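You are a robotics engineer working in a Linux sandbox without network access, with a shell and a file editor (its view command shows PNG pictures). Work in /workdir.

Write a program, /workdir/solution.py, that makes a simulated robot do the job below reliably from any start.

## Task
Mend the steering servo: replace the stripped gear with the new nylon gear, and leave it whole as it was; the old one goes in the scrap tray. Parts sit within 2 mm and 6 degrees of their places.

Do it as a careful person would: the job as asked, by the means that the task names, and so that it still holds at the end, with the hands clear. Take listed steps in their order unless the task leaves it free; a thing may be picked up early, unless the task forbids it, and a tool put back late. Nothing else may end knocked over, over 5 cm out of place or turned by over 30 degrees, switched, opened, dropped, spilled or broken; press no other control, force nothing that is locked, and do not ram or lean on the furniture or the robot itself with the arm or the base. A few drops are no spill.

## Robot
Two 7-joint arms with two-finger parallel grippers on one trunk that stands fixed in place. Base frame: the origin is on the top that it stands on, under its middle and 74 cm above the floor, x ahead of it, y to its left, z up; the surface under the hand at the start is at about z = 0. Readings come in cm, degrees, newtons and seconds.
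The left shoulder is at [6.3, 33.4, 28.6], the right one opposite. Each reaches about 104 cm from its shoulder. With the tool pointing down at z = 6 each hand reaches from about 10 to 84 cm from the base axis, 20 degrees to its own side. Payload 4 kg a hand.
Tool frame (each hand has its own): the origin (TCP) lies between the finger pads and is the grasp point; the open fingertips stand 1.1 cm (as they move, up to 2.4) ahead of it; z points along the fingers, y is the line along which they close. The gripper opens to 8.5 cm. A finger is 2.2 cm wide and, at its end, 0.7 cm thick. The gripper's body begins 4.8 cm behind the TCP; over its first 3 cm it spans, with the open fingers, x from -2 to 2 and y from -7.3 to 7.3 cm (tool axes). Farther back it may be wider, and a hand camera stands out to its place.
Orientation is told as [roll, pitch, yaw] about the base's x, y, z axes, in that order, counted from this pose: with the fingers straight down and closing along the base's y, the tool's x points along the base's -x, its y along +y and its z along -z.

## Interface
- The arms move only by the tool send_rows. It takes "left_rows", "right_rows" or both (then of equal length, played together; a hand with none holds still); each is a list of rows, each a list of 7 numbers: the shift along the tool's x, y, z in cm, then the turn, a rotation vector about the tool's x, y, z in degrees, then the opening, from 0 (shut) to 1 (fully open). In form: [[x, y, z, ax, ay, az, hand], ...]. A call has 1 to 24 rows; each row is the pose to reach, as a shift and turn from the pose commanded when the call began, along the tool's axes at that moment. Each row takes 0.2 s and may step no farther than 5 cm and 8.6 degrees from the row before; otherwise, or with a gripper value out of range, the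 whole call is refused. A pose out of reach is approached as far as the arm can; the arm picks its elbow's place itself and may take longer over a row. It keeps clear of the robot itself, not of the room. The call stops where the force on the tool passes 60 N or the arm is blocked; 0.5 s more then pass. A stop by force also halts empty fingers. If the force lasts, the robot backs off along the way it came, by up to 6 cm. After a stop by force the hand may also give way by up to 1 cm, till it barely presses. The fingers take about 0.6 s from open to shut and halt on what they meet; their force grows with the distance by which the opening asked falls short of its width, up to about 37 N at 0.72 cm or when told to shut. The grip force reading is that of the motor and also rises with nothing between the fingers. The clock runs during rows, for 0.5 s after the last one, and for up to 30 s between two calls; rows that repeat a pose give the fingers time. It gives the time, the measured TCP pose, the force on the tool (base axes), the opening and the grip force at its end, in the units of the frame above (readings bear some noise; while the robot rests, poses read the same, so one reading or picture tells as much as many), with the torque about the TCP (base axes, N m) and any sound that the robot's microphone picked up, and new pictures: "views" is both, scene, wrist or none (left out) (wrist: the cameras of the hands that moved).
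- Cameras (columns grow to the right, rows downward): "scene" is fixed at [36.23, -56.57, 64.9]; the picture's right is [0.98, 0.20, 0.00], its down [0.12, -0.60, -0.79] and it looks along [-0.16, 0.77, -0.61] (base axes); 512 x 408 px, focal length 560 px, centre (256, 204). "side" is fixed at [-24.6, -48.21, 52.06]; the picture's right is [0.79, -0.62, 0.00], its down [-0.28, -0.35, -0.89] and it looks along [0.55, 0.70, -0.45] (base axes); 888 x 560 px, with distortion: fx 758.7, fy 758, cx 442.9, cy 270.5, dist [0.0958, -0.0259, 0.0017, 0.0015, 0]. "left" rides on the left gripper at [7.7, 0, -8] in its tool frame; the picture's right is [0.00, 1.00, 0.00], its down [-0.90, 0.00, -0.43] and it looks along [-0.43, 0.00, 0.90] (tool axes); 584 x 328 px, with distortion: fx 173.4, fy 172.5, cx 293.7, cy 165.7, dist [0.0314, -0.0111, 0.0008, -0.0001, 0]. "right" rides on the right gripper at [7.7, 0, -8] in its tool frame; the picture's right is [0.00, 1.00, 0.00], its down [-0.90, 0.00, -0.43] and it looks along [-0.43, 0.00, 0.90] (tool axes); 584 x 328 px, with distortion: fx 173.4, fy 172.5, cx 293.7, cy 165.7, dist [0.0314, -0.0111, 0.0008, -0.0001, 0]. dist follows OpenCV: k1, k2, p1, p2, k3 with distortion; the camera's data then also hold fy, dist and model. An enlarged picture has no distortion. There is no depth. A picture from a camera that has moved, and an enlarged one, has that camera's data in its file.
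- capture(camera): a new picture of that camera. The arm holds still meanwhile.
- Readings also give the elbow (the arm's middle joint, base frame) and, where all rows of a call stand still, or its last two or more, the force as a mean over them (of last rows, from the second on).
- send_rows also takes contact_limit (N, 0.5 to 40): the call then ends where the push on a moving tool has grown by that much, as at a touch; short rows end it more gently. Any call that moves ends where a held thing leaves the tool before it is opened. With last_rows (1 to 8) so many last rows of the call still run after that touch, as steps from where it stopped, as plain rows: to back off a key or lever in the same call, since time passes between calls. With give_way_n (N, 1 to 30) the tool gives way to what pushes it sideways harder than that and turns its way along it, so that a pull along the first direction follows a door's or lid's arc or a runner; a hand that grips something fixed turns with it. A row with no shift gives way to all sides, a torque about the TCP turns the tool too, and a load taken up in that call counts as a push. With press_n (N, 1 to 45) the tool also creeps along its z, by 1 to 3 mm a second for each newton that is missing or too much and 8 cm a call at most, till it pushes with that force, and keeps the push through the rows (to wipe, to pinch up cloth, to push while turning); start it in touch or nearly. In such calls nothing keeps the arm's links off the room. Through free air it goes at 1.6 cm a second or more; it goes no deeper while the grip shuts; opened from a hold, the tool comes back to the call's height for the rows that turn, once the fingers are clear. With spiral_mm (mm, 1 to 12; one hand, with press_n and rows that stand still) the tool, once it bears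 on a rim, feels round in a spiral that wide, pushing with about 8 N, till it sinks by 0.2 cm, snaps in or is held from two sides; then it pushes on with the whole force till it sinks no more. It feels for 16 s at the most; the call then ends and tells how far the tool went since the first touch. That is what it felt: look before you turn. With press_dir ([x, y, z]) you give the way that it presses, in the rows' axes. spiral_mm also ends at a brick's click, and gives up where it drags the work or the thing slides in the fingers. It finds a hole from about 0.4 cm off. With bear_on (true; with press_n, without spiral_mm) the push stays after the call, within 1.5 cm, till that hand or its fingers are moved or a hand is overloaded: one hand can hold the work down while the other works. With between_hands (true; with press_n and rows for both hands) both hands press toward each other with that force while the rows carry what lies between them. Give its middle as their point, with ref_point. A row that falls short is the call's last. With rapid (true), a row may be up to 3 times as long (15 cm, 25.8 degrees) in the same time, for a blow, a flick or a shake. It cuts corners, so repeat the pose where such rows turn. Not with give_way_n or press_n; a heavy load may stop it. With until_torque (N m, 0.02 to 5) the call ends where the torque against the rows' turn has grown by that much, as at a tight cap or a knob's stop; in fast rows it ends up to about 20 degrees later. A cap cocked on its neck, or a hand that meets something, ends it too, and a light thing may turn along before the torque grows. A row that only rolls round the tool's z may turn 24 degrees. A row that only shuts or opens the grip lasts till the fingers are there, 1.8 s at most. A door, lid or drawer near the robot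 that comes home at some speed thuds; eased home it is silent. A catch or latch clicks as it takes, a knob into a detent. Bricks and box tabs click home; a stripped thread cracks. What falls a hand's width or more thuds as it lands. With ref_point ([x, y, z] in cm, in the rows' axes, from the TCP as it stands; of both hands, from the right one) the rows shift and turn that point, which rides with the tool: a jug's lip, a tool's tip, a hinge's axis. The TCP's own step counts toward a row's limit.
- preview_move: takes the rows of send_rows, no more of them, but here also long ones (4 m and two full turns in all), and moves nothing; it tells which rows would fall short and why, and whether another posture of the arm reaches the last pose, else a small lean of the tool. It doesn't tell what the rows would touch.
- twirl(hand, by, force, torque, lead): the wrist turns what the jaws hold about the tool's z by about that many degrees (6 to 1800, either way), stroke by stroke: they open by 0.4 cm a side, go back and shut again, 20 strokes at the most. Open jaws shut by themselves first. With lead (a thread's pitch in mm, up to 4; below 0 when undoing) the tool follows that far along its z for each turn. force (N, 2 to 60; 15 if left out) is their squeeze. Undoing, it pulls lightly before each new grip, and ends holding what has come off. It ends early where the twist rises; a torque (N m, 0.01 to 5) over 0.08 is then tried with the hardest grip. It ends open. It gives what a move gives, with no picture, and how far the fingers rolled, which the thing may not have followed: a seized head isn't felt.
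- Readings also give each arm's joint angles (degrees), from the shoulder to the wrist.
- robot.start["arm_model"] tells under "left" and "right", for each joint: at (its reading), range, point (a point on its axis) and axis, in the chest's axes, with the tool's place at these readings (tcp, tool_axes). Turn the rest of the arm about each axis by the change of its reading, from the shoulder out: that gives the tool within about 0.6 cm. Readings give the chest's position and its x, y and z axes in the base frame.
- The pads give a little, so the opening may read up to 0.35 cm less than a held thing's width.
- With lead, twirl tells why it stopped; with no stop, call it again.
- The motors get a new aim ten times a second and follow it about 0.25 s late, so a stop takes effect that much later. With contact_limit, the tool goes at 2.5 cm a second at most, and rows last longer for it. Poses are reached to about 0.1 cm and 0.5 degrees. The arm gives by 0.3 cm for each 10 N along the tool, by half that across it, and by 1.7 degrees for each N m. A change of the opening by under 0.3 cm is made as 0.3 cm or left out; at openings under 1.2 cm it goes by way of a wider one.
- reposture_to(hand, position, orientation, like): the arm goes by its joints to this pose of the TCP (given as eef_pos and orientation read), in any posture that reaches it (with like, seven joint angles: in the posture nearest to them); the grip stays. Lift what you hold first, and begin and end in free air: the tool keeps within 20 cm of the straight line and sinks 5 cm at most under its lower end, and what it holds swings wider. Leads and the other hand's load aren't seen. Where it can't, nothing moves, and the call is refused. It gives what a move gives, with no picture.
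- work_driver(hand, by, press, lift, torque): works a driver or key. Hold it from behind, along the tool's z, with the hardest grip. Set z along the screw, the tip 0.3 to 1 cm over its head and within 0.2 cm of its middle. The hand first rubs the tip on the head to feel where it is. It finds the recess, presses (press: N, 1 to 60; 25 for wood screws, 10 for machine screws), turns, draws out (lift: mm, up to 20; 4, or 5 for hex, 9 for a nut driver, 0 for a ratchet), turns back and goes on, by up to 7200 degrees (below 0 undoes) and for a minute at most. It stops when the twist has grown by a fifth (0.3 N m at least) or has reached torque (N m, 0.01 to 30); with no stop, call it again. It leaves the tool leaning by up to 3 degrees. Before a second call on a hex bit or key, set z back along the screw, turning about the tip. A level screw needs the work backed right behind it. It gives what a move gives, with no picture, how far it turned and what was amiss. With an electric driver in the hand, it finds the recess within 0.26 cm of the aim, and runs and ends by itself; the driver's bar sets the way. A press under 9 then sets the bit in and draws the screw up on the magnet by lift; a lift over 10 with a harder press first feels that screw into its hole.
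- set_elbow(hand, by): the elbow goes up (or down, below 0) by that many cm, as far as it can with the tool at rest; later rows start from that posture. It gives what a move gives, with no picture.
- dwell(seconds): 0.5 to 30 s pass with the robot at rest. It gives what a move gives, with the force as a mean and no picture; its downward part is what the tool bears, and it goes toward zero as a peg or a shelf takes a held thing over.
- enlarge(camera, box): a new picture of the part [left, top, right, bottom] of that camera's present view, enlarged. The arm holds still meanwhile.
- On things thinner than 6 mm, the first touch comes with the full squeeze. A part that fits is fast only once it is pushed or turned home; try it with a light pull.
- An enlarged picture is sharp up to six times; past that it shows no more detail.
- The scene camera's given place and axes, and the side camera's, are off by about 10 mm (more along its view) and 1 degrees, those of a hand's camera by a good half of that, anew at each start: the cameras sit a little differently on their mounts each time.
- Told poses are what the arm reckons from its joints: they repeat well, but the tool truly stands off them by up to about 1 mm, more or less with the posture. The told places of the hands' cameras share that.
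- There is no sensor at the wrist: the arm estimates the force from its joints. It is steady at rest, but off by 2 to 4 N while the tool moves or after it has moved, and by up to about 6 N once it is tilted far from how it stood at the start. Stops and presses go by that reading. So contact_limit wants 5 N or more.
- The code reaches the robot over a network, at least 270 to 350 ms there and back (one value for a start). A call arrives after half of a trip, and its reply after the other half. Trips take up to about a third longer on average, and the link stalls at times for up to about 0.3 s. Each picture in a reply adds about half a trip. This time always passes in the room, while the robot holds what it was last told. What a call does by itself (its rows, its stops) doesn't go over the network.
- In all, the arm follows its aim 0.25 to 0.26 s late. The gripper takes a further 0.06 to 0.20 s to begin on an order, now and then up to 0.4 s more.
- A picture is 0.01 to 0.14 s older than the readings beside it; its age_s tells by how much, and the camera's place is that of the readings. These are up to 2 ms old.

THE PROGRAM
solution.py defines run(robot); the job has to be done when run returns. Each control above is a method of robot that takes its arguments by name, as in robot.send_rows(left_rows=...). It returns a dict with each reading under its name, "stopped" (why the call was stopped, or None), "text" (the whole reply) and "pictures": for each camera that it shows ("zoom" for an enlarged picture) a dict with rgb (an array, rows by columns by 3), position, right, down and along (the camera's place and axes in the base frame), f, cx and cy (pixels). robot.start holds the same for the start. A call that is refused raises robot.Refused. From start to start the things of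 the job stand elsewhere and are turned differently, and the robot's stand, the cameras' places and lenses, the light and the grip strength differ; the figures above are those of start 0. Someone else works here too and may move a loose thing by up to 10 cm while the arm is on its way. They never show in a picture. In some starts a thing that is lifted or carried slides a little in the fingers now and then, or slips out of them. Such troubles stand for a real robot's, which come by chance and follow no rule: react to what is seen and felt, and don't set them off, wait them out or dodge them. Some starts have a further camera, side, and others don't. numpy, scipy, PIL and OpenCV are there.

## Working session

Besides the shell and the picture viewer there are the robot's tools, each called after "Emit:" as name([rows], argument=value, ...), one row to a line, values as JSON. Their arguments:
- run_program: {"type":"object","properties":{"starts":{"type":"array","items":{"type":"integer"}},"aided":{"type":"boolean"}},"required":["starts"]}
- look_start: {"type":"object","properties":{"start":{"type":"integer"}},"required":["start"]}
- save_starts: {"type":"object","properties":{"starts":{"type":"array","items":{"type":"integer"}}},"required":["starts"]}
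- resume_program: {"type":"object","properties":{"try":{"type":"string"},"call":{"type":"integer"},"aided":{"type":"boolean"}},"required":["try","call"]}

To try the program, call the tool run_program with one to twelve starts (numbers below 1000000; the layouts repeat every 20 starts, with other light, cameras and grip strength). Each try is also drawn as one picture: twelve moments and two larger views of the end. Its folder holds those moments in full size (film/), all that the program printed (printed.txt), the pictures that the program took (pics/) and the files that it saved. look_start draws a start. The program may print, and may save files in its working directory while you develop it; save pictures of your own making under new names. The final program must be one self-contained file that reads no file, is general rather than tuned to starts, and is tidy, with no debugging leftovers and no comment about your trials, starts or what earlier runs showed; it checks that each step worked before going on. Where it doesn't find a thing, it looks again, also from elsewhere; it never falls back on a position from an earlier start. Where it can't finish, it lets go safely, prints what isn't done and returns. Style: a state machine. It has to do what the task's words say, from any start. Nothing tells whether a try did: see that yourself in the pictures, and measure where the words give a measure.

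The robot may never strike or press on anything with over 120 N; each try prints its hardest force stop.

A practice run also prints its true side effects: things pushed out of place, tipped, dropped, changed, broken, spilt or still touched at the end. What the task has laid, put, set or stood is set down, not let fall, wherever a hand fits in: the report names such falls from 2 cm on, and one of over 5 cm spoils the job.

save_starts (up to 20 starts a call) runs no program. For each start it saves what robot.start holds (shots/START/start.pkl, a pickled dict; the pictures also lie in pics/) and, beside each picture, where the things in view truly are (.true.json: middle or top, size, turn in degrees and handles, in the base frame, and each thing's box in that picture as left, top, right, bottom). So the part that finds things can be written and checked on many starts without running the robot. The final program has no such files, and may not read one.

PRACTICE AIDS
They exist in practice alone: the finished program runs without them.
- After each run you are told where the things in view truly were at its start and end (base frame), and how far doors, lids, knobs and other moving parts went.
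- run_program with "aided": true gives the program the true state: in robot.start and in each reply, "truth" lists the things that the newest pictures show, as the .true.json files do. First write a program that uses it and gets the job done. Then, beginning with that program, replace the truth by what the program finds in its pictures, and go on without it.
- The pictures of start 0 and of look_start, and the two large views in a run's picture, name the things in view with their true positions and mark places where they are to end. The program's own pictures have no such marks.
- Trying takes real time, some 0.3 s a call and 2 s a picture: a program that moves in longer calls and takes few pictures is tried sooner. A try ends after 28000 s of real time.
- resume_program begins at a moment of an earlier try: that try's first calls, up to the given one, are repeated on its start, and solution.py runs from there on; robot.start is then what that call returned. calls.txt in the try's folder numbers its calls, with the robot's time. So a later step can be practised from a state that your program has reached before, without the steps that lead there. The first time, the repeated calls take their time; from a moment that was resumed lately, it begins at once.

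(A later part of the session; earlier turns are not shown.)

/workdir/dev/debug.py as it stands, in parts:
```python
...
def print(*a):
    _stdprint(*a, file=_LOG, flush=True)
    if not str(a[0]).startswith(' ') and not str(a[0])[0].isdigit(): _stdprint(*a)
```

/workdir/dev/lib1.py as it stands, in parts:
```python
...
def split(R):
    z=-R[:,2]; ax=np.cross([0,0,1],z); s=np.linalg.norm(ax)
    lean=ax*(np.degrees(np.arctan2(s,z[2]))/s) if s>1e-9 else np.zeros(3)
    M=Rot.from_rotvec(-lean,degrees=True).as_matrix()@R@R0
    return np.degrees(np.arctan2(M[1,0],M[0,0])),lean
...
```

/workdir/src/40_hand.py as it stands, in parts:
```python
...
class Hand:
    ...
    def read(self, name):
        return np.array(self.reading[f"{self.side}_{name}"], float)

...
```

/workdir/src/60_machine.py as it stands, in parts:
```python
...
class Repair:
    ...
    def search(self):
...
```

```bash
cd /workdir && cat src/30_vision.py; cat dev/debug.py dev/drop.py dev/ed.py dev/show.sh dev/rp.py
```

```text
# ---------------------------------------------------------------------------
# Vision
# ---------------------------------------------------------------------------

FAINT_EDGE = 0.07
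FLAT = (0.003, 0.03)        # the slack in height and lean of a thing that stands flat
PROPPED = (0.1, 1.0)        # of one that rests on an edge
FREE = (0.4, 6.0)           # and of one that may lie anyhow
FINE_STAGES = (0.1, 0.03), (0.06, 0.02), (0.04, 0.015), (0.04, 0.015)


class View:
    """An undistorted picture with its camera's pose and what blocks its sight."""

    def __init__(self, picture, mount=Pose(), cover=()):
        u, _, vt = np.linalg.svd(np.stack([picture[k] for k in ("right", "down", "along")], 1))
        self.told = Pose(picture["position"], u @ vt)
        self.pose = self.told @ mount
        self.rgb = picture["rgb"]
        self.f = picture["f"]
        self.centre = vec(picture["cx"], picture["cy"]) - 0.5
        self.size = vec(*self.rgb.shape[1::-1])
        self.cover = cover
        self.gradient_cache = {}

    def project(self, points, pose=None):
        q = (pose or self.pose).into(points)
        return self.centre + self.f * q[..., :2] / np.maximum(q[..., 2:], 0.1)

    def contains(self, points):
        pixels = self.project(points)
        return ((pixels > 3) & (pixels < self.size - 4)).all(-1)

    def ray(self, pixels):
        q = (np.asarray(pixels, float) - self.centre) / self.f
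        return np.concatenate([q, np.ones_like(q[..., :1])], -1) @ self.pose.rot.T

    def ground(self, pixels, z):
        ray = self.ray(pixels)
        return self.pose.pos + ray * ((z - self.pose.pos[2]) / ray[..., 2:])

    def slid(self, pose, point, z):
        """The pose moved along the line of sight through the point, till its foot is at z."""
        return pose.shifted(self.ground(self.project(point), point[2] + z - pose.pos[2]) - point)

    def scale(self, point):
        """Pixels for each cm at the point."""
        return self.f / max(self.pose.into(point)[2], 1.0)

    def normals(self, points, directions):
        pixels = self.project(points)
        along = unit(self.project(points + 0.01 * directions) - pixels)
        return pixels, along[:, ::-1] * vec(1, -1)

    def gradients(self, blur):
        """Colour gradients along the columns and the rows, scaled to a step's height."""
        blur = round(max(blur, 0.9) * 4) / 4
        if blur not in self.gradient_cache:
            image = cv2.GaussianBlur(np.log(self.rgb.astype(np.float32) + 40), (0, 0), blur)
            self.gradient_cache[blur] = [
                cv2.Scharr(image, -1, dx, 1 - dx, scale=2.5 * (blur + 0.4) / 32) for dx in (1, 0)]
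        return self.gradient_cache[blur]

    def edge_field(self, blur):
        """Edge directions as doubled angles, of length near 1 on any clear edge."""
        gx, gy = self.gradients(blur)
        xx, yy, xy = (gx * gx).sum(2), (gy * gy).sum(2), (gx * gy).sum(2)
        energy = xx + yy
        level = energy + 0.5 * cv2.GaussianBlur(energy, (0, 0), 2.5 * blur) + FAINT_EDGE ** 2
        return np.dstack([(xx - yy) / level, 2 * xy / level])

    def clear(self, points, cover=()):
        """Which of the points lie in the picture with nothing before them."""
        clear = self.contains(points)
        for frame, blocks in (*cover, *self.cover):
            near, far = frame.into(points), frame.into(self.pose.pos)
            for block in blocks:
                clear &= ~block.hides(near, far)
        return clear

    def yellow_outline(self):
        """The view with nothing in it but the filled outline of its largest yellow patch."""
        tints = tint(cv2.GaussianBlur(self.rgb, (0, 0), 1.0))
        yellow = tints[..., 1] + 1.5 * np.maximum(tints[..., 0], 0) < -0.45
        patches, _ = cv2.findContours(np.uint8(yellow), cv2.RETR_EXTERNAL, cv2.CHAIN_APPROX_SIMPLE)
        view = copy(self)
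        view.rgb, view.gradient_cache = np.full_like(self.rgb, 100), {}
        for hull in sorted(map(cv2.convexHull, patches), key=cv2.contourArea)[-1:]:
            cv2.fillConvexPoly(view.rgb, hull, (200, 200, 200))
        return view

    def colours(self, points):
        """The tints at a grid of points."""
        pixels = self.project(points).astype(np.float32)
        return tint(cv2.remap(self.rgb, pixels, None, cv2.INTER_LINEAR))


def tint(rgb):
    """Redness, blueness and brightness; a change of the light only adds to these."""
    red, green, blue = np.moveaxis(np.log(np.asarray(rgb, float) + 10), -1, 0)
    return np.stack([red - green, blue - green, (red + green + blue) / 3], -1)


def likeness(tints, colour):
    wanted = tint(colour)
    spread = 0.12 + 0.25 * norm(wanted[:2])
    return np.exp(-0.5 * norm((tints - wanted) / vec(spread, spread, 0.5)) ** 2)


def bluish(tints):
    return (tints[..., 0] < -0.05) & (tints[..., 1] > 0.04) & (tints[..., 1] < 0.42)


def doubled(normals):
    return np.stack([normals[:, 0] ** 2 - normals[:, 1] ** 2, 2 * normals[:, 0] * normals[:, 1]], 1)


def scan(shape, view, guesses, radius, grain, cover=()):
    """Slides each guessed pose over the picture; gives (score, pose), best first."""
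    scale = view.scale(guesses[0].pos)
    stride = max(1, int(grain * scale))
    steps = int(radius * scale / stride) + 1
    field = view.edge_field(grain * scale)[::stride, ::stride]
    field = np.pad(field, ((steps, steps + 1), (steps, steps + 1), (0, 0)))
    windows = np.lib.stride_tricks.sliding_window_view(field, (2 * steps + 1,) * 2, (0, 1))
    results = []
    for guess in guesses:
        points, directions, _ = shape.seen(guess, view, cover)
        if len(points) < 12:
            continue
        pixels, normals = view.normals(guess.out(points), directions @ guess.rot.T)
        column, row = np.round(pixels / stride).astype(int).T
        scores = np.tensordot(doubled(normals).astype(np.float32), windows[row, column], 2)
        best = np.unravel_index(scores.argmax(), scores.shape)
        middle = guess.out(points.mean(0))
        moved = view.ground(view.project(middle) + stride * (vec(*best[::-1]) - steps), middle[2])
        results.append((scores[best] / (len(points) + 10), guess.shifted(moved - middle)))
    return sorted(results, key=lambda result: -result[0])


class Match:
    """For each visible sample of a shape, the edge found nearest to it in a view."""

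    def __init__(self, shape, pose, view, reach, blur, cover=()):
        self.view = view
        points, directions, index = shape.seen(pose, view, cover)
        self.visible = len(points)
        self.points, self.index = points, index
        self.normals = self.pixels = np.zeros((0, 2))
        if not len(points):
            return
        pixels, normals = view.normals(pose.out(points), directions @ pose.rot.T)
        scale = view.scale(pose.pos)
        reach = max(reach * scale, 1.5)
        offsets = np.linspace(-reach - 1, reach + 1, 2 * int(min(reach, 12)) + 7)
        probes = (pixels[:, None] + offsets[:, None] * normals[:, None]).astype(np.float32)
        gx, gy = (cv2.remap(g, probes, None, cv2.INTER_LINEAR) for g in view.gradients(blur * scale))
        nx, ny = normals[:, 0, None, None], normals[:, 1, None, None]
        across, along = norm(gx * nx + gy * ny), norm(gx * ny - gy * nx)
        before, peak, after = across[:, :-2], across[:, 1:-1], across[:, 2:]
        good = (peak > before) & (peak >= after) & (peak > FAINT_EDGE) & (along[:, 1:-1] < 0.6 * peak)
        merit = good * peak ** 0.5 * np.exp(-(offsets[1:-1] / reach) ** 2)
        rows = np.flatnonzero(good.any(1))
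        best = merit.argmax(1)[rows]
        a, b, c = before[rows, best], peak[rows, best], after[rows, best]
        shift = offsets[1 + best] + (offsets[1] - offsets[0]) * (a - c) / (2 * (a - 2 * b + c))
        self.points, self.index, self.normals = points[rows], index[rows], normals[rows]
        self.pixels = pixels[rows] + shift[:, None] * self.normals

    def errors(self, pose, camera=None):
        offsets = self.view.project(pose.out(self.points), camera) - self.pixels
        return (offsets * self.normals).sum(1)


@dataclass
class Fit:
    pose: Pose = None
    fitting: int = 0        # so many of the visible edge samples lie on an edge in the picture
    visible: int = 0

    @property
    def share(self):
        return self.fitting / (self.visible + 10)

    @property
    def merit(self):
        return self.fitting * self.share


def nudged(pose, change):
    return Pose(pose.pos + change[:3], turn(change[3:]) @ pose.rot)


def refine(shape, view, pose, slack, stages, cover=()):
    """Pulls the shape's edges onto those in the view.

    slack is how far the height (cm) and the lean (degrees) may stray from the guess;
    each stage is the reach of the edge search and the blur, both in cm.
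    """
    weight = 1 / vec(5, 5, slack[0], slack[1], slack[1], 20)
    change = np.zeros(6)
    for reach, blur in stages:
        match = Match(shape, nudged(pose, change), view, reach, blur, cover)
        spread = max(0.3 * reach * view.scale(pose.pos), 0.5)

        def errors(x):
            return match.errors(nudged(pose, x)) / spread

        for _ in range(4):
            error = errors(change)
            slope = np.stack([(errors(change + d) - error) / 1e-3 for d in 1e-3 * np.eye(6)], 1)
            trust = 0.15 / (1 + error ** 2) ** 2
            change -= np.linalg.solve(slope.T @ (trust[:, None] * slope) + np.diag(weight ** 2),
                                      slope.T @ (trust * error) + weight ** 2 * change)
    return Fit(nudged(pose, change), (np.abs(errors(change)) < 2).sum(), match.visible)


def locate(model, view, guesses, radius, slack, cover=()):
    """The best fit of the model near one of the guessed poses."""
    grain, fits = max(0.09, 0.04 * model.radius), [Fit()]
    stages = (4 * grain, grain), (2 * grain, grain), (0.15, 0.08)
    ranked = [pose for _, pose in scan(model.outline, view, guesses, radius, grain, cover)]
    found = ranked[:3] + [pose for pose in ranked[3:] if pose.tilt < 1][:1]
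    for pose in ranked[3:]:
        if len(found) < 7 and all(pose.angle_to(other) > 15 for other in found):
            found.append(pose)
    found = [refine(model.outline, view, pose, slack, stages, cover).pose for pose in found]
    spins = np.unique(np.linspace(-0.5, 0.5, 21) * model.period * model.round)
    for pose in found + guesses * (len(guesses) == 1):
        spun = [pose.spun(spin) for spin in spins]
        for _, start in scan(model.detail, view, spun, max(0.35, 3 * grain), 0.03, cover)[:1]:
            fits.append(refine(model.detail, view, start, slack, FINE_STAGES, cover))
    return max(fits, key=lambda fit: fit.merit)


def solve_mount(sightings):
    """From (match, pose) pairs of one upright thing: the camera's mount, the thing, the misfit."""
    first = sightings[0][1]

    def unpack(x):
        pose = Pose.of((first.pos[0] + x[6], first.pos[1] + x[7], BOARD_TOP), first.yaw + x[8])
        return nudged(Pose(), x[:6]), pose, x[9:].reshape(-1, 3)

    def errors(x):
        camera, pose, strays = unpack(x)
        misses = [match.errors(pose.shifted(stray), match.view.told @ camera) / 3
                  for (match, _), stray in zip(sightings, strays)]
        return np.concatenate([*misses, x[:6], strays.ravel() / 0.03])

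    camera, pose, strays = unpack(least_squares(errors, np.zeros(9 + 3 * len(sightings))).x)
    return camera, pose, norm(strays).max()


def grid(xs, ys, z):
    x, y = np.meshgrid(xs, ys)
    return np.dstack([x, y, np.full(x.shape, z)])


def find_board(view):
    """The board's frame: on the table, x along the board and y away from the robot."""
    step = 0.4
    points = grid(np.arange(-10, 75, step), np.arange(-45, 55, step), BOARD_TOP)
    blue = bluish(view.colours(points)).astype(np.uint8)
    count, labels = cv2.connectedComponents(cv2.morphologyEx(blue, cv2.MORPH_OPEN, np.ones((5, 5))))
    edges = Shape().box(BOARD_HALF, 0, BOARD_TOP, 0.0, step=1.0, foot=False)
    for label in range(1, count):
        region = points[labels == label][:, :2].astype(np.float32)
        centre, size, angle = cv2.minAreaRect(region)
        if size[0] < size[1]:
            size, angle = size[::-1], angle + 90
        filled = len(region) * step ** 2 > 0.5 * np.prod(2 * BOARD_HALF)
        if filled and np.abs(size - 2 * BOARD_HALF).max() < 3:
            stages = (1.5, 0.3), (0.8, 0.2), (0.5, 0.0)
            fit = refine(edges, view, Pose.of((*centre, 0), angle), FLAT, stages)
            if fit.share > 0.55:
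                return fit.pose.spun(180 * (fit.pose.into(vec(0, 0, 0))[1] > 0))
    return None


def spots(view, board, model, height):
    """Places on and round the board that have the model's colour and size: (strength, point)."""
    step = 0.25
    points = board.out(grid(np.arange(-36, 36, step), np.arange(-28, 16, step), height))
    tints = view.colours(points)
    clear = view.clear(points.reshape(-1, 3)).reshape(points.shape[:2])
    plain = clear & bluish(tints)
    if plain.sum() < 100:
        return []
    tints += tint(BOARD_COLOUR) - np.median(tints[plain], 0)
    like = likeness(tints, model.colour) * clear
    size = model.radius / step
    strength = cv2.GaussianBlur(like, (0, 0), 0.5 * size) - cv2.GaussianBlur(like, (0, 0), 1.3 * size)
    peaks = (strength > 0.03) & (strength == cv2.dilate(strength, np.ones((int(2 * size),) * 2)))
    return list(zip(strength[peaks], points[peaks]))


# ---- development hooks (not part of the final program)
import time as _time, pickle as _pickle
np.set_printoptions(precision=2, suppress=True, linewidth=200)
_N = [0]; _J = [None]; _WATCH = ('repair board', 'scrap tray')
def _p(pose): return 'None' if pose is None else '%s yaw %.1f tilt %.1f' % (pose.pos, pose.yaw, pose.tilt)
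def _draw(model, pose, view, cover, text):
    im = view.rgb.copy()
    if pose is not None:
        p, d, idx = model.detail.seen(pose, view, cover); m = Match(model.detail, pose, view, 0.04, 0.015, cover)
        ok = set(m.index[np.abs(m.errors(pose)) < 1.2]) if len(m.index) else set()
        if len(p):
            px, n = view.normals(pose.out(p), d @ pose.rot.T)
            for q, nn, i in zip(px, n, idx):
                t = vec(nn[1], -nn[0]) * 1.2
                cv2.line(im, tuple(((q - t) * 16).astype(int)), tuple(((q + t) * 16).astype(int)), (0, 255, 0) if i in ok else (255, 0, 255), 1, cv2.LINE_AA, 4)
    cv2.putText(im, text, (4, 320), 0, 0.5, (255, 255, 0), 1)
    return im
_locate = locate
def locate(model, view, guesses, radius, slack, cover=()):
    t = _time.process_time(); fit = _locate(model, view, guesses, radius, slack, cover); share, pose = fit.share, fit.pose; _N[0] += 1
    print('      L%03d n=%d share %.2f %s (%.1fs)' % (_N[0], len(guesses), share, _p(pose), _time.process_time() - t))
    cv2.imwrite('L%03d.jpg' % _N[0], _draw(model, pose, view, cover, '%.2f' % share)[..., ::-1])
    pl = lambda p: (p.pos, p.rot)
    bl = lambda c: [(pl(f), [(b.round, b.half, b.centre) for b in bs]) for f, bs in c]
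    b = _J[0].bench
    _pickle.dump(dict(rgb=cv2.imencode('.png', view.rgb)[1], f=view.f, centre=view.centre, pose=pl(view.pose), told=pl(view.told), vcover=bl(view.cover), guesses=[pl(g) for g in guesses], radius=radius, slack=slack, cover=bl(cover), share=share, result=pose and pl(pose),
                      name=next((t.name for t in b.things if t.model is model), 'servo'), seated=[p.name for p in b.seated()], held=_J[0].part.name if _J[0].part and _J[0].part.host is _J[0].hand else None), open('L%03d.pkl' % _N[0], 'wb'))
    return fit
_solve = solve_mount
def solve_mount(s):
    r = _solve(s); print('      mount', r[0].pos, turn_vector(r[0].rot), _p(r[1]), 'misfit %.3f' % r[2]); return r
_send = Hand.send
def _dsend(self, poses, **o):
    r = _send(self, poses, **o); t = self.reading['text']
    extra = [l for l in t.split('\n') if not l.startswith(('t:', 'left_', 'right_', 'chest')) and 'joints allow' not in l and 'stops so far' not in l]
    F = self.read('contact_force')
    if extra or o or norm(F) > 5 or not r:
        print('      send', o or '', 'at', self.pose.pos, 'err', self.pose.pos - poses[-1].pos, 'F', F, 'w', self.opening, extra or '')
    return r
Hand.send = _dsend
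_reaches = Hand.reaches
def _dreach(self, goal, h):
    n = len(self.barred); r = _reaches(self, goal, h)
    if len(self.barred) > n: print('      unreachable', _p(goal))
    return r
Hand.reaches = _dreach
def _wrap_state(name):
    f = getattr(Repair, name)
    def g(self):
        _J[0] = self; t = _time.process_time()
        if name != 'choose': print('%6.1f %s %s %s -> %s' % (self.hand.reading['t'], name.upper(), self.hand.side, self.bench.lost()[0].name if name == 'search' else self.part and self.part.name, self.host and self.host.name))
        if 'truth' in self.robot.start and name in ('recover', 'abandon'):
            print('      TRUE', *['%s %s %s %s;' % (x['name'], x['centre'], x.get('yaw'), x.get('tilt')) for x in self.robot.capture(camera='scene')['truth'] if 'centre' in x and x['name'] not in _WATCH])
        r = f(self)
        if name == 'survey': print('      board', _p(self.bench.board), 'rest', _p(self.other.pose))
        if name == 'plan' and self.way: print('      grasp', _p(self.grasp_pose()), 'berth', _p(self.berth_pose()), 'goal', _p(self.berth_pose() @ self.way.grasp), 'lift', self.way.lift, '(%.1fs)' % (_time.process_time() - t))
        return r
    setattr(Repair, name, g)
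for _s in State:
    if _s is not State.DONE: _wrap_state(_s.name.lower())
_fit = Repair.fit
def _dfit(self, thing, view, guesses, radius):
    r = _fit(self, thing, view, guesses, radius)
    if r and thing.host: print('         %s in %s: %s' % (thing.name, getattr(thing.host, 'name', 'hand'), _p(thing.place)), thing.place.lean if thing.host is self.hand else '')
    return r
Repair.fit = _dfit
_LOG = open('log.txt', 'w'); _stdprint = print
def print(*a):
    _stdprint(*a, file=_LOG, flush=True)
    if not str(a[0]).startswith(' ') and not str(a[0])[0].isdigit(): _stdprint(*a)


# ---- development: let one part fall on its way, to practise the recovery
_CASES = [('servo horn', None), ('output gear', 'peg'), ('nylon gear', 'servo'), ('gear cover', None), ('output gear', 'servo'), ('stripped gear', 'scrap tray'), ('servo horn', 'servo'), ('gear cover', 'servo')]
_DROPPED = []
_carry = Repair.carry
def _dcarry(self):
    rng = np.random.default_rng(int(self.robot.start['pictures']['scene']['rgb'].sum()))
    case = _CASES[rng.integers(len(_CASES))] if _ONLY is None else _CASES[_ONLY[rng.integers(len(_ONLY))]]
    if not _DROPPED and case == (self.part.name, self.host and self.host.name):
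        _DROPPED.append(1); hand = self.hand
        goal = self.set_pose(); R = hand.route(hand.aim, Pose(at_height(goal.pos, TRAVEL_HEIGHT), goal.rot), 3.0)
        k = max(1, int(len(R) * rng.uniform(0.15, 0.85))); rows = hand.rows(R[:k + 2][:20])
        for r in rows[hand.side + '_rows'][k - 1:]: r[6] += 1.8 / 8.5
        hand.reading = self.robot.send_rows(**rows); hand.aim = R[:k + 2][:20][-1]
        hand.send([hand.aim] * 3)
        print('DROP', case)
    return _carry(self)
Repair.carry = _dcarry
_ONLY = None
def sub(p, old, new, n=1):
    p='/workdir/src/'+p if not p.startswith('/') else p
    s=open(p).read()
    assert s.count(old)>=1, (p, old)
    assert n==0 or s.count(old)==n, (p, s.count(old), old)
    open(p,'w').write(s.replace(old,new))
def between(p, a, b, new):
    p='/workdir/src/'+p if not p.startswith('/') else p
    s=open(p).read(); i=s.index(a); j=s.index(b,i+1) if b else len(s)
    open(p,'w').write(s[:i]+new+s[j:])
#!/bin/bash
# show.sh RUN [from] [to]: compact log
f=/workdir/runs/$1/log.txt; [ -f $f ] || f=/workdir/runs/$1/printed.txt
sed -e 's/"stopped in row \([0-9]*\) (\(.*\) hand): the force on the tool changed.*got"/touch r\1/' -e "s/{'contact_limit': \(.*\)} at/cl\1 at/" -e 's/ ([0-9.]*s)$//' -e 's/^   */ /' $f | awk -v a=${2:-0} -v b=${3:-99999} '{ if ($2 ~ /^[A-Z]+$/ && $1+0==$1) t=$1; if (t>=a && t<=b) print }' | cut -c1-220
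import glob,pickle,json,sys,time
exec(''.join(open(f).read() for f in sorted(glob.glob('/workdir/src/*.py'))))
np.set_printoptions(precision=2,suppress=True,linewidth=200)
def P(t): return Pose(*t) if t is not None else None
def _p(pose): return 'None' if pose is None else '%s yaw %.1f tilt %.1f' % (pose.pos, pose.yaw, pose.tilt)
def BL(c):
    out=[]
    for f,bs in c:
        L=[]
        for r,h,ce in bs:
            b=Block(1.0,0,1); b.round,b.half,b.centre=r,h,ce; L.append(b)
        out.append((P(f),L))
    return out
B=Bench()
def load(fn):
    d=pickle.load(open(fn,'rb'))
    told=P(d['told'])
    v=View(dict(rgb=cv2.imdecode(d['rgb'],1),position=told.pos,right=told.rot[:,0],down=told.rot[:,1],along=told.rot[:,2],f=d['f'],cx=d['centre'][0]+.5,cy=d['centre'][1]+.5),cover=BL(d['vcover']))
    v.pose=P(d['pose'])
    for p in B.parts:
        p.host,p.place=(B.servo,p.home) if p.name in d['seated'] else (None,None)
    th=next(t for t in B.things if t.name==d['name'])
    d.update(view=v,thing=th,model=B.appearance(th),guesses=[P(g) for g in d['guesses']],cover=BL(d['cover']),result=P(d['result']))
    return d
def draw(model, pose, view, cover, text, k=1):
    im = cv2.resize(view.rgb,None,fx=k,fy=k,interpolation=cv2.INTER_CUBIC)
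    if pose is not None:
        p, d, idx = model.detail.seen(pose, view, cover); m = Match(model.detail, pose, view, 0.04, 0.015, cover)
        ok = set(m.index[np.abs(m.errors(pose)) < 1.2]) if len(m.index) else set()
        if len(p):
            px, n = view.normals(pose.out(p), d @ pose.rot.T); px=(px+.5)*k-.5
            for q, nn, i in zip(px, n, idx):
                t = vec(nn[1], -nn[0]) * 1.2*k
                cv2.line(im, tuple(((q - t) * 16).astype(int)), tuple(((q + t) * 16).astype(int)), (0, 255, 0) if i in ok else (255, 0, 255), 1, cv2.LINE_AA, 4)
    cv2.putText(im, text, (4, im.shape[0]-7), 0, 0.5, (255, 255, 0), 1)
    return im
if __name__=='__main__':
    for fn in sys.argv[1:]:
        d=load(fn); t=time.time(); f=locate(d['model'],d['view'],d['guesses'],d['radius'],d['slack'],d['cover'])
        dd = 9 if f.pose is None or d['result'] is None else norm(f.pose.pos-d['result'].pos)
        if len(sys.argv)<12 or dd>0.05 or abs(f.share-d['share'])>0.06: print(fn[-22:],d['name'],'n',len(d['guesses']),'was %.2f'%d['share'],_p(d['result']),'| now %.2f'%f.share,_p(f.pose),'%.1fs'%(time.time()-t))
```

```bash
cd /workdir && ls runs | grep -E '^02[345]' ; for d in runs/024_*; do echo "== $d"; grep -E 'TRUE|DROP|: ' $d/log.txt | grep -vE 'fit|locate' | head -12 | cut -c1-220; done
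```

```text
023_start100
023_start101
023_start102
023_start105
023_start108
023_start109
023_start112
023_start113
023_start114
023_start115
023_start116
023_start118
024_start119
024_start120
024_start121
024_start122
024_start123
024_start124
024_start125
024_start126
024_start127
024_start128
024_start130
024_start131
025_start0
== runs/024_start119
         servo horn in servo: [ 1.69 -0.01  6.79] yaw -0.0 tilt 0.0 
      send {'contact_limit': 6.0} at [30.03 13.46 10.6 ] err [-0.06  0.04  0.02] F [-0.5  0.7  0.9] w 3.64 
         servo horn in hand: [-0.15 -0.03 -2.64] yaw 79.1 tilt 1.7 [ 1.55  0.66 -0.  ]
         servo horn in hand: [-0.19  0.01 -2.68] yaw 79.2 tilt 1.8 [ 1.6   0.79 -0.  ]
      send {'contact_limit': 6.0} at [37.99  7.37  4.24] err [ 0.   -0.01  0.04] F [-0.2  0.4  1.9] w 2.55 
      send {'contact_limit': 6.0} at [37.99  7.39  3.8 ] err [0.   0.01 2.  ] F [-2.2  0.4  2.7] w 2.55 ["stopped in row 8 (right hand): the force on the tool changed by as much as was asked; the commanded pose now lies 
         gear cover in servo: [-0.19  0.01  4.08] yaw -0.1 tilt 0.0 
      send {'contact_limit': 6.0} at [31.46 14.6   7.96] err [-0.05 -0.04 -0.02] F [-0.4 -0.1  1.9] w 4.6 
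      send  at [31.5  14.61  9.23] err [-0.01 -0.03  0.  ] F [-0.6  0.9 -2.4] w 3.51 ['heard: pop']
         gear cover in hand: [-0.03  0.01 -2.77] yaw -0.4 tilt 0.7 [-0.01 -0.67  0.  ]
         gear cover in hand: [-0.09  0.   -2.8 ] yaw -0.4 tilt 0.9 [-0.05 -0.85  0.  ]
      send {'contact_limit': 6.0} at [43.6  16.58  4.19] err [-0.06 -0.01 -0.08] F [-0.5  0.8  1.4] w 3.48 
== runs/024_start120
         servo horn in servo: [ 1.69 -0.01  6.79] yaw 0.0 tilt 0.0 
      send {'contact_limit': 6.0} at [27.11  8.04 10.55] err [ 0.   -0.02 -0.03] F [1.2 0.4 0.7] w 3.72 
         servo horn in hand: [-0.03  0.02 -2.64] yaw 129.7 tilt 0.4 [-0.17  0.36  0.  ]
         servo horn in hand: [-0.02 -0.05 -2.66] yaw 129.7 tilt 0.3 [-0.19  0.28  0.  ]
      send {'contact_limit': 6.0} at [18.7  16.78  4.17] err [-0.    0.    0.02] F [0.2 0.  2.6] w 2.56 
      send {'contact_limit': 6.0} at [18.71 16.8   3.79] err [0.01 0.02 2.04] F [ 0.6 -1.2  4.1] w 2.56 ["stopped in row 7 (right hand): the force on the tool changed by as much as was asked; the commanded pose now lies 
         gear cover in servo: [-0.2   0.    4.08] yaw -0.1 tilt 0.0 
      send {'contact_limit': 6.0} at [27.4  10.    7.96] err [-0.    0.02 -0.  ] F [ 1.7 -1.1  2. ] w 4.64 
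      send  at [27.42  9.98  9.27] err [0.02 0.   0.06] F [ 1.5  0.  -2.3] w 3.51 ['heard: pop']
DROP ('gear cover', None)
CARRY: the gear cover left the fingers
      TRUE steering servo [27.3, 9.7, 4.2] -100.0 0; brass gear [27.5, 11.4, 6.0] -100.0 0; nylon gear [23.6, -11.6, 1.9] -4.0 0; output gear [27.0, 8.0, 7.1] -100.0 0; gear cover [21.1, 23.4, 2.4] 149.0 180; blue servo 
== runs/024_start121
         servo horn in servo: [ 1.73 -0.01  6.79] yaw 0.2 tilt 0.0 
      send {'contact_limit': 6.0} at [33.57 23.52 10.6 ] err [-0.02  0.03  0.  ] F [-1.8 -0.1  0. ] w 3.63 
         servo horn in hand: [ 0.03 -0.02 -2.8 ] yaw 59.7 tilt 0.6 [ 0.51  0.22 -0.  ]
         servo horn in hand: [ 0.01 -0.06 -2.73] yaw 59.7 tilt 0.7 [ 0.55  0.51 -0.  ]
      send {'contact_limit': 6.0} at [23.37 21.79  4.13] err [ 0.01  0.02 -0.05] F [-2.  -0.7  0.3] w 2.57 
      send {'contact_limit': 6.0} at [23.38 21.82  3.84] err [0.02 0.05 2.06] F [-0.4  0.   1.1] w 2.57 ["stopped in row 6 (right hand): the force on the tool changed by as much as was asked; the commanded pose now lies 
         gear cover in servo: [-0.19  0.01  4.08] yaw -0.0 tilt 0.0 
      send {'contact_limit': 6.0} at [35.43 24.03  7.99] err [-0.    0.04  0.02] F [-1.  -1.3 -1.5] w 4.59 
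      send  at [35.48 23.98  9.21] err [ 0.05 -0.01 -0.01] F [-1.5 -1.4 -0.3] w 3.47 ['heard: pop']
DROP ('gear cover', None)
CARRY: the gear cover left the fingers
      TRUE steering servo [35.1, 23.8, 4.2] -164.0 0; brass gear [36.8, 24.3, 6.0] -164.0 0; nylon gear [20.5, 1.9, 1.9] 172.0 0; output gear [33.5, 23.3, 7.1] -164.0 0; gear cover [32.8, 14.7, 2.4] -176.0 180; blue serv
== runs/024_start122
         servo horn in servo: [ 1.69 -0.01  6.79] yaw -0.0 tilt 0.0 
      send {'contact_limit': 6.0} at [38.74 13.61 10.6 ] err [-0.   -0.01  0.01] F [ 1.4  0.1 -0.4] w 3.64 
         servo horn in hand: [-0.07 -0.04 -2.65] yaw 100.5 tilt 3.0 [ 2.92  0.45 -0.  ]
         servo horn in hand: [-0.1  -0.05 -2.71] yaw 100.6 tilt 3.1 [ 3.07  0.66 -0.  ]
      send {'contact_limit': 6.0} at [37.49  2.2   4.12] err [-0.01 -0.04 -0.05] F [ 0.7  1.4 -0.6] w 2.56 
      send {'contact_limit': 6.0} at [37.5   2.24  3.76] err [ 0.   -0.    1.99] F [0.8 1.  1.1] w 2.56 ["stopped in row 7 (right hand): the force on the tool changed by as much as was asked; the commanded pose now lies 
         gear cover in servo: [-0.2  -0.01  4.08] yaw -0.2 tilt 0.0 
      send {'contact_limit': 6.0} at [40.   15.02  7.92] err [ 0.02  0.06 -0.05] F [0.5 0.3 1.1] w 4.6 
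      send  at [40.02 15.03  9.23] err [0.04 0.07 0.01] F [-0.7  1.1 -0.9] w 3.52 ['heard: pop']
         gear cover in hand: [ 0.08 -0.04 -2.8 ] yaw -0.0 tilt 0.6 [-0.19 -0.6   0.  ]
         gear cover in hand: [ 0.07 -0.11 -2.77] yaw -0.2 tilt 1.0 [-0.36 -0.96  0.  ]
      send {'contact_limit': 6.0} at [48.8  20.44  4.29] err [ 0.02 -0.03  0.02] F [ 0.7  1.7 -0.6] w 3.52 
== runs/024_start123
         servo horn in servo: [ 1.69 -0.01  6.79] yaw 0.0 tilt 0.0 
      send {'contact_limit': 6.0} at [25.94 -5.43 10.6 ] err [ 0.01 -0.05  0.01] F [-0.3 -0.6  1.2] w 3.72 
         servo horn in hand: [ 0.03 -0.03 -2.66] yaw 100.5 tilt 0.5 [ 0.51  0.09 -0.  ]
         servo horn in hand: [-0.03 -0.05 -2.64] yaw 100.5 tilt 0.6 [ 0.43  0.4  -0.  ]
      send {'contact_limit': 6.0} at [32.53 16.73  4.04] err [-0.02  0.01 -0.06] F [ 2.3 -1.1  1.7] w 2.52 
      send {'contact_limit': 6.0} at [32.53 16.77  3.78] err [-0.02  0.05  2.08] F [ 1.  -0.3  2.8] w 2.52 ["stopped in row 7 (right hand): the force on the tool changed by as much as was asked; the commanded pose now li
         gear cover in servo: [-0.22  0.01  4.08] yaw -0.1 tilt 0.0 
      send {'contact_limit': 6.0} at [27.31 -4.13  7.98] err [-0.   -0.02 -0.01] F [ 1.2 -1.4  1.2] w 4.6 
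      send  at [27.29 -4.12  9.24] err [-0.02 -0.01  0.  ] F [ 1.1 -0.2  2.1] w 3.48 ['heard: pop']
         gear cover in hand: [ 0.07  0.01 -2.79] yaw 0.2 tilt 0.4 [-0.37 -0.19  0.  ]
         gear cover in hand: [ 0.    0.07 -2.7 ] yaw 0.0 tilt 0.0 [ 0.05 -0.01  0.  ]
      send {'contact_limit': 6.0} at [26.4   5.45  4.18] err [-0.02 -0.01 -0.  ] F [ 1.8 -0.6  1.1] w 3.48 
== runs/024_start124
         servo horn in servo: [ 1.71 -0.03  6.79] yaw 0.1 tilt 0.0 
      send {'contact_limit': 6.0} at [19.47  8.32 10.61] err [-0.    0.07  0.01] F [0.4 1.5 3.3] w 3.64 
         servo horn in hand: [-0.05  0.11 -2.69] yaw 70.2 tilt 1.3 [ 1.24  0.28 -0.  ]
         servo horn in hand: [-0.04  0.07 -2.63] yaw 70.1 tilt 1.3 [ 1.22  0.32 -0.  ]
      send {'contact_limit': 6.0} at [16.26 17.59  4.17] err [ 0.03 -0.   -0.01] F [0.4 0.3 0.7] w 2.59 
      send {'contact_limit': 6.0} at [16.25 17.65  3.81] err [0.02 0.06 2.03] F [-0.9 -0.4  2.8] w 2.59 ["stopped in row 8 (right hand): the force on the tool changed by as much as was asked; the commanded pose now lies 
         gear cover in servo: [-0.2   0.    4.08] yaw 0.1 tilt 0.0 
      send {'contact_limit': 6.0} at [21.18  9.07  7.92] err [-0.02 -0.03 -0.06] F [0.8 0.  3.4] w 4.65 
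      send  at [21.19  9.13  9.25] err [-0.01  0.03  0.02] F [2.2 1.1 0.6] w 3.46 ['heard: pop']
         gear cover in hand: [-0.03 -0.04 -2.7 ] yaw -0.1 tilt 0.3 [ 0.2  -0.27  0.  ]
         gear cover in hand: [-0.05 -0.04 -2.67] yaw -0.1 tilt 0.9 [ 0.71 -0.49  0.  ]
      send {'contact_limit': 6.0} at [22.92 -2.78  4.22] err [-0.01 -0.01  0.04] F [ 0.6 -1.   2.6] w 3.46 
== runs/024_start125
         servo horn in servo: [ 1.69 -0.01  6.79] yaw -0.1 tilt 0.0 
      send {'contact_limit': 6.0} at [30.81  6.87 10.63] err [0.01 0.03 0.05] F [-0.9 -0.4 -1.2] w 3.65 
         servo horn in hand: [-0.05 -0.03 -2.7 ] yaw 89.8 tilt 0.2 [ 0.19  0.16 -0.  ]
         servo horn in hand: [-0.06 -0.01 -2.65] yaw 89.8 tilt 0.4 [ 0.29  0.2  -0.  ]
      send {'contact_limit': 6.0} at [29.86 18.57  4.19] err [-0.03  0.04  0.03] F [-0.8  0.5  0.5] w 2.59 
      send {'contact_limit': 6.0} at [29.91 18.63  3.81] err [0.02 0.1  2.05] F [-0.6  0.2  3. ] w 2.59 ["stopped in row 8 (right hand): the force on the tool changed by as much as was asked; the commanded pose now lies 
         gear cover in servo: [-0.19 -0.01  4.08] yaw -0.2 tilt 0.0 
      send {'contact_limit': 6.0} at [32.23  7.98  7.94] err [-0.04 -0.01 -0.03] F [-1.4  0.3 -0.4] w 4.64 
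      send  at [32.24  7.97  9.25] err [-0.03 -0.02  0.03] F [-0.7  0.2 -2.2] w 3.48 ['heard: pop']
         gear cover in hand: [-0.03 -0.1  -2.82] yaw 0.0 tilt 0.8 [ 0.05 -0.76  0.  ]
         gear cover in hand: [-0.03 -0.09 -2.75] yaw 0.1 tilt 1.1 [ 0.01 -1.13  0.  ]
      send {'contact_limit': 6.0} at [43.37 17.95  4.23] err [ 0.   -0.01 -0.  ] F [-0.3 -0.1  0.5] w 3.48 
== runs/024_start126
         servo horn in servo: [ 1.72 -0.01  6.79] yaw -0.2 tilt 0.0 
      send {'contact_limit': 6.0} at [33.78 12.84 10.58] err [ 0.01  0.03 -0.02] F [-0.1  0.9 -0.1] w 3.72 
DROP ('servo horn', None)
CARRY: the servo horn left the fingers
      TRUE steering servo [35.4, 12.7, 4.2] 176.0 0; nylon gear [23.7, 8.1, 1.9] -51.0 0; output gear [33.7, 12.8, 7.1] 176.0 0; gear cover [35.6, 12.7, 6.5] 176.0 0; blue servo horn [33.1, 7.4, 1.8] 175.0 0; leaflet [50
         gear cover in servo: [-0.2  -0.01  4.08] yaw -0.2 tilt 0.0 
      send {'contact_limit': 6.0} at [35.66 12.71  7.89] err [ 0.01  0.01 -0.08] F [0.  0.2 2.7] w 4.59 
      send  at [35.68 12.76  9.24] err [0.03 0.06 0.02] F [0.5 0.9 0. ] w 3.47 ['heard: pop']
         gear cover in hand: [ 0.04 -0.07 -2.82] yaw 0.0 tilt 0.5 [-0.43 -0.28  0.  ]
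         gear cover in hand: [ 0.03 -0.07 -2.77] yaw -0.0 tilt 0.4 [-0.28 -0.35  0.  ]
      send {'contact_limit': 6.0} at [39.09 24.99  4.16] err [-0.01  0.05 -0.07] F [-0.4  0.2  1.1] w 3.47 
      send {'contact_limit': 6.0} at [39.16 25.03  3.85] err [0.06 0.09 2.02] F [-0.9  0.   2.4] w 3.47 ["stopped in row 8 (right hand): the force on the tool changed by as much as was asked; the commanded pose now lies 
== runs/024_start127
         servo horn in servo: [1.67 0.   6.79] yaw 0.0 tilt 0.0 
      send {'contact_limit': 6.0} at [32.09 16.46 10.55] err [-0.01  0.   -0.04] F [1.3 0.3 0.4] w 3.64 
         servo horn in hand: [-0.08 -0.08 -2.66] yaw 140.1 tilt 0.6 [-0.45  0.4   0.  ]
         servo horn in hand: [-0.07 -0.11 -2.7 ] yaw 140.1 tilt 0.6 [-0.37  0.43  0.  ]
      send {'contact_limit': 6.0} at [22.65 25.68  4.19] err [0.06 0.   0.01] F [1.7 0.  0.7] w 2.55 
      send {'contact_limit': 6.0} at [22.65 25.68  3.74] err [0.06 0.   1.96] F [1.7 0.  2.8] w 2.55 ["stopped in row 8 (right hand): the force on the tool changed by as much as was asked; the commanded pose now lies on 
         gear cover in servo: [-0.2  -0.    4.08] yaw 0.0 tilt 0.0 
      send {'contact_limit': 6.0} at [32.12 18.29  7.9 ] err [ 0.   -0.03 -0.06] F [ 0.  -0.5  0.3] w 4.59 
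      send  at [32.11 18.3   9.16] err [-0.01 -0.02 -0.05] F [-0.2 -0.5  0.5] w 3.47 ['heard: pop']
         gear cover in hand: [ 0.1  -0.11 -2.8 ] yaw -0.1 tilt 0.2 [ 0.11 -0.15  0.  ]
         gear cover in hand: [ 0.07 -0.09 -2.74] yaw -0.1 tilt 0.5 [ 0.05 -0.46  0.  ]
      send {'contact_limit': 6.0} at [33.53  2.07  4.18] err [-0.03 -0.06 -0.02] F [ 1.7 -1.1  1.4] w 3.47 
== runs/024_start128
         servo horn in servo: [ 1.71 -0.02  6.79] yaw -0.1 tilt 0.0 
      send {'contact_limit': 6.0} at [32.24 19.11 10.56] err [-0.02 -0.01 -0.01] F [1.5 1.6 0.7] w 3.63 
         servo horn in hand: [-0.01 -0.06 -2.71] yaw 89.8 tilt 0.4 [-0.17  0.31  0.  ]
         servo horn in hand: [-0.03 -0.11 -2.65] yaw 89.8 tilt 0.5 [-0.13  0.45  0.  ]
      send {'contact_limit': 6.0} at [28.45 29.03  4.1 ] err [-0.    0.   -0.03] F [1.2 0.7 0.1] w 2.57 
      send {'contact_limit': 6.0} at [28.5  29.08  3.77] err [0.05 0.05 2.04] F [1.2 0.4 1.2] w 2.57 ["stopped in row 9 (right hand): the force on the tool changed by as much as was asked; the commanded pose now lies on 
         gear cover in servo: [-0.22 -0.01  4.08] yaw -0.1 tilt 0.0 
      send {'contact_limit': 6.0} at [33.66 20.39  7.93] err [-0.01  0.01 -0.04] F [1.8 1.3 1.6] w 4.65 
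      send  at [33.64 20.4   9.2 ] err [-0.03  0.02 -0.02] F [0.5 1.5 0.2] w 3.53 ['heard: pop']
         gear cover in hand: [-0.   -0.   -2.83] yaw -0.5 tilt 0.3 [-0.29 -0.13  0.  ]
         gear cover in hand: [-0.    0.01 -2.87] yaw -0.4 tilt 0.3 [-0.08 -0.27  0.  ]
      send {'contact_limit': 6.0} at [31.28 -4.31  4.39] err [-0.    0.02 -0.03] F [1.1 1.2 0.3] w 3.46 
== runs/024_start130
         servo horn in servo: [ 1.68 -0.01  6.79] yaw -0.0 tilt 0.0 
      send {'contact_limit': 6.0} at [38.98 15.95 10.57] err [ 0.01  0.02 -0.03] F [0.9 0.3 1.5] w 3.65 
         servo horn in hand: [-0.05  0.05 -2.74] yaw 100.8 tilt 2.2 [-2.23  0.32  0.  ]
         servo horn in hand: [-0.03  0.06 -2.71] yaw 100.7 tilt 2.3 [-2.2  0.5  0. ]
      send {'contact_limit': 6.0} at [30.52 10.19  4.12] err [ 0.01 -0.03 -0.07] F [ 0.9 -0.5  1.5] w 2.53 
      send {'contact_limit': 6.0} at [30.58 10.27  3.77] err [0.07 0.05 1.98] F [ 0.8 -1.6  3.1] w 2.53 ["stopped in row 7 (right hand): the force on the tool changed by as much as was asked; the commanded pose now lies 
         gear cover in servo: [-0.19  0.    4.08] yaw 0.0 tilt 0.0 
      send {'contact_limit': 6.0} at [40.44 17.22  7.94] err [ 0.02  0.03 -0.04] F [ 0.2 -1.1  1.6] w 4.6 
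      send  at [40.44 17.21  9.22] err [ 0.02  0.02 -0.01] F [ 0.2  0.1 -0.9] w 3.48 ['heard: pop']
         gear cover in hand: [ 0.07 -0.05 -2.77] yaw -0.4 tilt 0.2 [ 0.13  0.14 -0.  ]
         gear cover in hand: [-0.    0.01 -2.73] yaw -0.6 tilt 0.3 [-0.08  0.33  0.  ]
      send {'contact_limit': 6.0} at [26.06 -5.82  4.16] err [ 0.01  0.01 -0.09] F [ 0.5 -0.1  0.9] w 3.48 
== runs/024_start131
         servo horn in servo: [ 1.69 -0.01  6.79] yaw -0.0 tilt 0.0 
      send {'contact_limit': 6.0} at [34.19  9.25 10.61] err [0.01 0.01 0.03] F [-0.4 -0.2  0.3] w 3.65 
         servo horn in hand: [-0.06 -0.09 -2.73] yaw 79.3 tilt 0.3 [-0.34  0.01  0.  ]
         servo horn in hand: [-0.06 -0.08 -2.64] yaw 79.4 tilt 0.5 [-0.48  0.21  0.  ]
      send {'contact_limit': 6.0} at [47.1  15.93  4.15] err [ 0.01 -0.02 -0.01] F [ 1.4  0.1 -0.3] w 2.53 
      send {'contact_limit': 6.0} at [47.12 15.97  3.79] err [0.03 0.02 2.03] F [-0.9  0.6  0.9] w 2.53 ["stopped in row 8 (right hand): the force on the tool changed by as much as was asked; the commanded pose now lies 
         gear cover in servo: [-0.2  -0.01  4.08] yaw 0.0 tilt 0.0 
      send {'contact_limit': 6.0} at [35.31 10.78  7.96] err [ 0.04 -0.01 -0.  ] F [ 0.8 -0.4 -0.4] w 4.61 
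      send  at [35.27 10.81  9.22] err [-0.    0.02  0.01] F [2.  0.3 0. ] w 3.47 ['heard: pop']
         gear cover in hand: [ 0.06 -0.14 -2.81] yaw -0.1 tilt 0.4 [-0.15 -0.33  0.  ]
         gear cover in hand: [ 0.04 -0.09 -2.76] yaw 0.0 tilt 0.9 [ 0.67 -0.54  0.  ]
      send {'contact_limit': 6.0} at [40.95 24.17  4.31] err [-0.01 -0.    0.05] F [-0.6  1.  -1.3] w 3.47 
```

```bash
cd /workdir && for d in runs/024_*; do echo "== $d"; grep -E '^DROP' $d/log.txt; python - <<EOF
import re
t=open('$d/log.txt').read()
m=re.search(r"DROP \('([^']*)'",t)
if m:
    n={'servo horn':'blue servo horn','stripped gear':'stripped'}.get(m.group(1),m.group(1))
    for l in t[m.end():].split('\n'):
        if 'TRUE' in l:
            print('  ',[x for x in l.split(';') if n in x]); break
print('  ',t.strip().split('\n')[-1][:150])
EOF
done
```

```text
== runs/024_start119
DROP ('servo horn', 'servo')
   [' blue servo horn [35.8, 8.3, 1.8] -166.0 180']
   Not done: the servo horn is not in the servo
== runs/024_start120
DROP ('gear cover', None)
   [' gear cover [21.1, 23.4, 2.4] 149.0 180']
   Not done: the gear cover is not in the servo; the servo horn is not in the servo
== runs/024_start121
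DROP ('gear cover', None)
   [' gear cover [32.8, 14.7, 2.4] -176.0 180']
   Not done: the gear cover is not in the servo; the servo horn is not in the servo
== runs/024_start122
DROP ('output gear', 'peg')
   [' output gear [20.7, 11.7, 1.0] -100.0 115']
   Not done: the output gear is not in the servo; the gear cover is not in the servo; the servo horn is not in the servo
== runs/024_start123
DROP ('stripped gear', 'scrap tray')
   [' stripped gear [35.3, 0.1, 1.9] 117.0 138']
   Not done: the stripped gear is not in the scrap tray; the nylon gear is not in the servo; the output gear is not in the servo; the gear cover is not i
== runs/024_start124
DROP ('nylon gear', 'servo')
   [' nylon gear [21.5, 1.5, 1.9] -165.0 140']
   Not done: the nylon gear is not in the servo; the output gear is not in the servo; the gear cover is not in the servo; the servo horn is not in the se
== runs/024_start125
DROP ('nylon gear', 'servo')
   [' nylon gear [19.9, 16.9, 0.8] 117.0 180']
   Not done: the nylon gear is not in the servo; the output gear is not in the servo; the gear cover is not in the servo; the servo horn is not in the se
== runs/024_start126
DROP ('servo horn', None)
   [' blue servo horn [33.1, 7.4, 1.8] 175.0 0']
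   The servo is mended.
== runs/024_start127
   Not done: the stripped gear is not in the scrap tray; the nylon gear is not in the servo; the output gear is not in the servo; the gear cover is not i
== runs/024_start128
DROP ('output gear', 'servo')
   [' output gear [13.4, 6.4, 1.0] -75.0 115']
   Not done: the output gear is not in the servo; the gear cover is not in the servo; the servo horn is not in the servo
== runs/024_start130
DROP ('output gear', 'peg')
   [' output gear [34.8, 12.6, 2.7] -148.0 0']
   The servo is mended.
== runs/024_start131
DROP ('gear cover', 'servo')
   [' gear cover [40.1, 21.7, 2.4] -129.0 0']
   Not done: the gear cover is not in the servo; the servo horn is not in the servo
```

```bash
cd /workdir && grep -vE '^ ' runs/024_start127/log.txt | head -70 | cut -c1-160 | awk 'NR>14'; grep -E 'TRUE' runs/024_start127/log.txt | head -2 | cut -c1-600
```

```text
      TRUE steering servo [32.1, 18.0, 4.2] -91.0 0; brass gear [32.1, 19.7, 6.0] -91.0 0; nylon gear [26.2, -12.3, 1.9] 162.0 0; output gear [31.5, 4.5, 2.1] 143.0 115; gear cover [33.6, 2.0, 2.4] -111.0 0; blue servo horn [22.8, 25.6, 1.8] -71.0 0; stripped gear [32.1, 18.0, 6.3] -91.0 0; leaflet [54.0, 6.2, 13.3] -86.0 0;
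      TRUE steering servo [32.1, 18.0, 4.2] -91.0 0; brass gear [32.1, 19.7, 6.0] -91.0 0; nylon gear [26.2, -12.3, 1.9] 162.0 0; output gear [31.5, 4.5, 2.1] 143.0 115; gear cover [33.6, 2.0, 2.4] -111.0 0; blue servo horn [22.8, 25.6, 1.8] -71.0 0; stripped gear [32.1, 18.0, 6.3] -91.0 0;
```

```bash
cd /workdir && grep -vE '^  ' runs/024_start127/log.txt | tail -40 | cut -c1-160
```

```text
 100.1 RELEASE right servo horn -> None
 105.0 PLAN right gear cover -> None
 105.0 APPROACH right gear cover -> None
 112.4 GRASP right gear cover -> None
 126.4 CARRY right gear cover -> None
 130.0 ALIGN right gear cover -> None
 135.1 LAY right gear cover -> None
 141.0 RELEASE right gear cover -> None
 145.9 PLAN right output gear -> peg
 145.9 APPROACH right output gear -> peg
 151.6 GRASP right output gear -> peg
 162.7 CARRY right output gear -> peg
CARRY: something slipped out of the right hand
 164.4 RECOVER right output gear -> peg
 164.4 SEARCH right output gear -> peg
 222.1 PLAN right output gear -> None
 222.1 SWAP right output gear -> None
 266.6 PLAN left output gear -> None
 266.6 SWAP left output gear -> None
 238.1 PLAN right output gear -> None
 238.1 SWAP right output gear -> None
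 275.6 PLAN left output gear -> None
PLAN: there is no way to move the output gear
 275.6 ABANDON left output gear -> None
 275.6 WITHDRAW left output gear -> None
 275.6 REPORT left output gear -> None
Not done: the stripped gear is not in the scrap tray; the nylon gear is not in the servo; the output gear is not in the servo; the gear cover is not in the serv
```

```bash
cd /workdir && cp -r src dev/src_before_righting && grep -n "L06[01]" runs/024_start131/log.txt; cp runs/024_start131/L061.jpg /tmp/a.jpg; for r in 119 120 121 122 123 124 125 127 128; do awk '/left the fingers|slipped/{f=1} f&&/share 0.[4-9]/{print FILENAME, $0; exit}' runs/024_start$r/log.txt; done
```

```text
185:      L060 n=1 share 0.17 [40.81 21.81  1.21] yaw -122.0 tilt 4.1 (0.1s)
186:      L061 n=480 share 0.86 [40.37 24.83  3.57] yaw 126.8 tilt 179.5 (0.9s)
runs/024_start119/log.txt       L056 n=240 share 0.90 [43.74 16.63  1.16] yaw -138.7 tilt 1.1 (0.6s)
runs/024_start120/log.txt       L018 n=240 share 0.63 [27.32 10.18  3.63] yaw -146.0 tilt 177.9 (0.7s)
runs/024_start121/log.txt       L019 n=240 share 0.83 [32.75 14.6   3.64] yaw 134.9 tilt 176.2 (0.8s)
runs/024_start122/log.txt       L024 n=31 share 0.68 [30.43  4.92  0.66] yaw -8.1 tilt 0.8 (0.7s)
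runs/024_start123/log.txt       L031 n=64 share 0.40 [35.84  0.1   2.55] yaw -88.5 tilt 137.2 (0.8s)
runs/024_start124/log.txt       L041 n=32 share 0.76 [21.83  1.37  2.67] yaw -102.9 tilt 140.1 (0.7s)
runs/024_start125/log.txt       L041 n=32 share 0.88 [19.92 16.89  1.59] yaw -54.5 tilt 179.2 (0.7s)
runs/024_start127/log.txt       L024 n=31 share 0.68 [ 26.25 -12.1    0.75] yaw -4.3 tilt 0.8 (0.5s)
runs/024_start128/log.txt       L057 n=31 share 0.48 [14.38  7.68  1.54] yaw -34.8 tilt 114.7 (0.5s)
```

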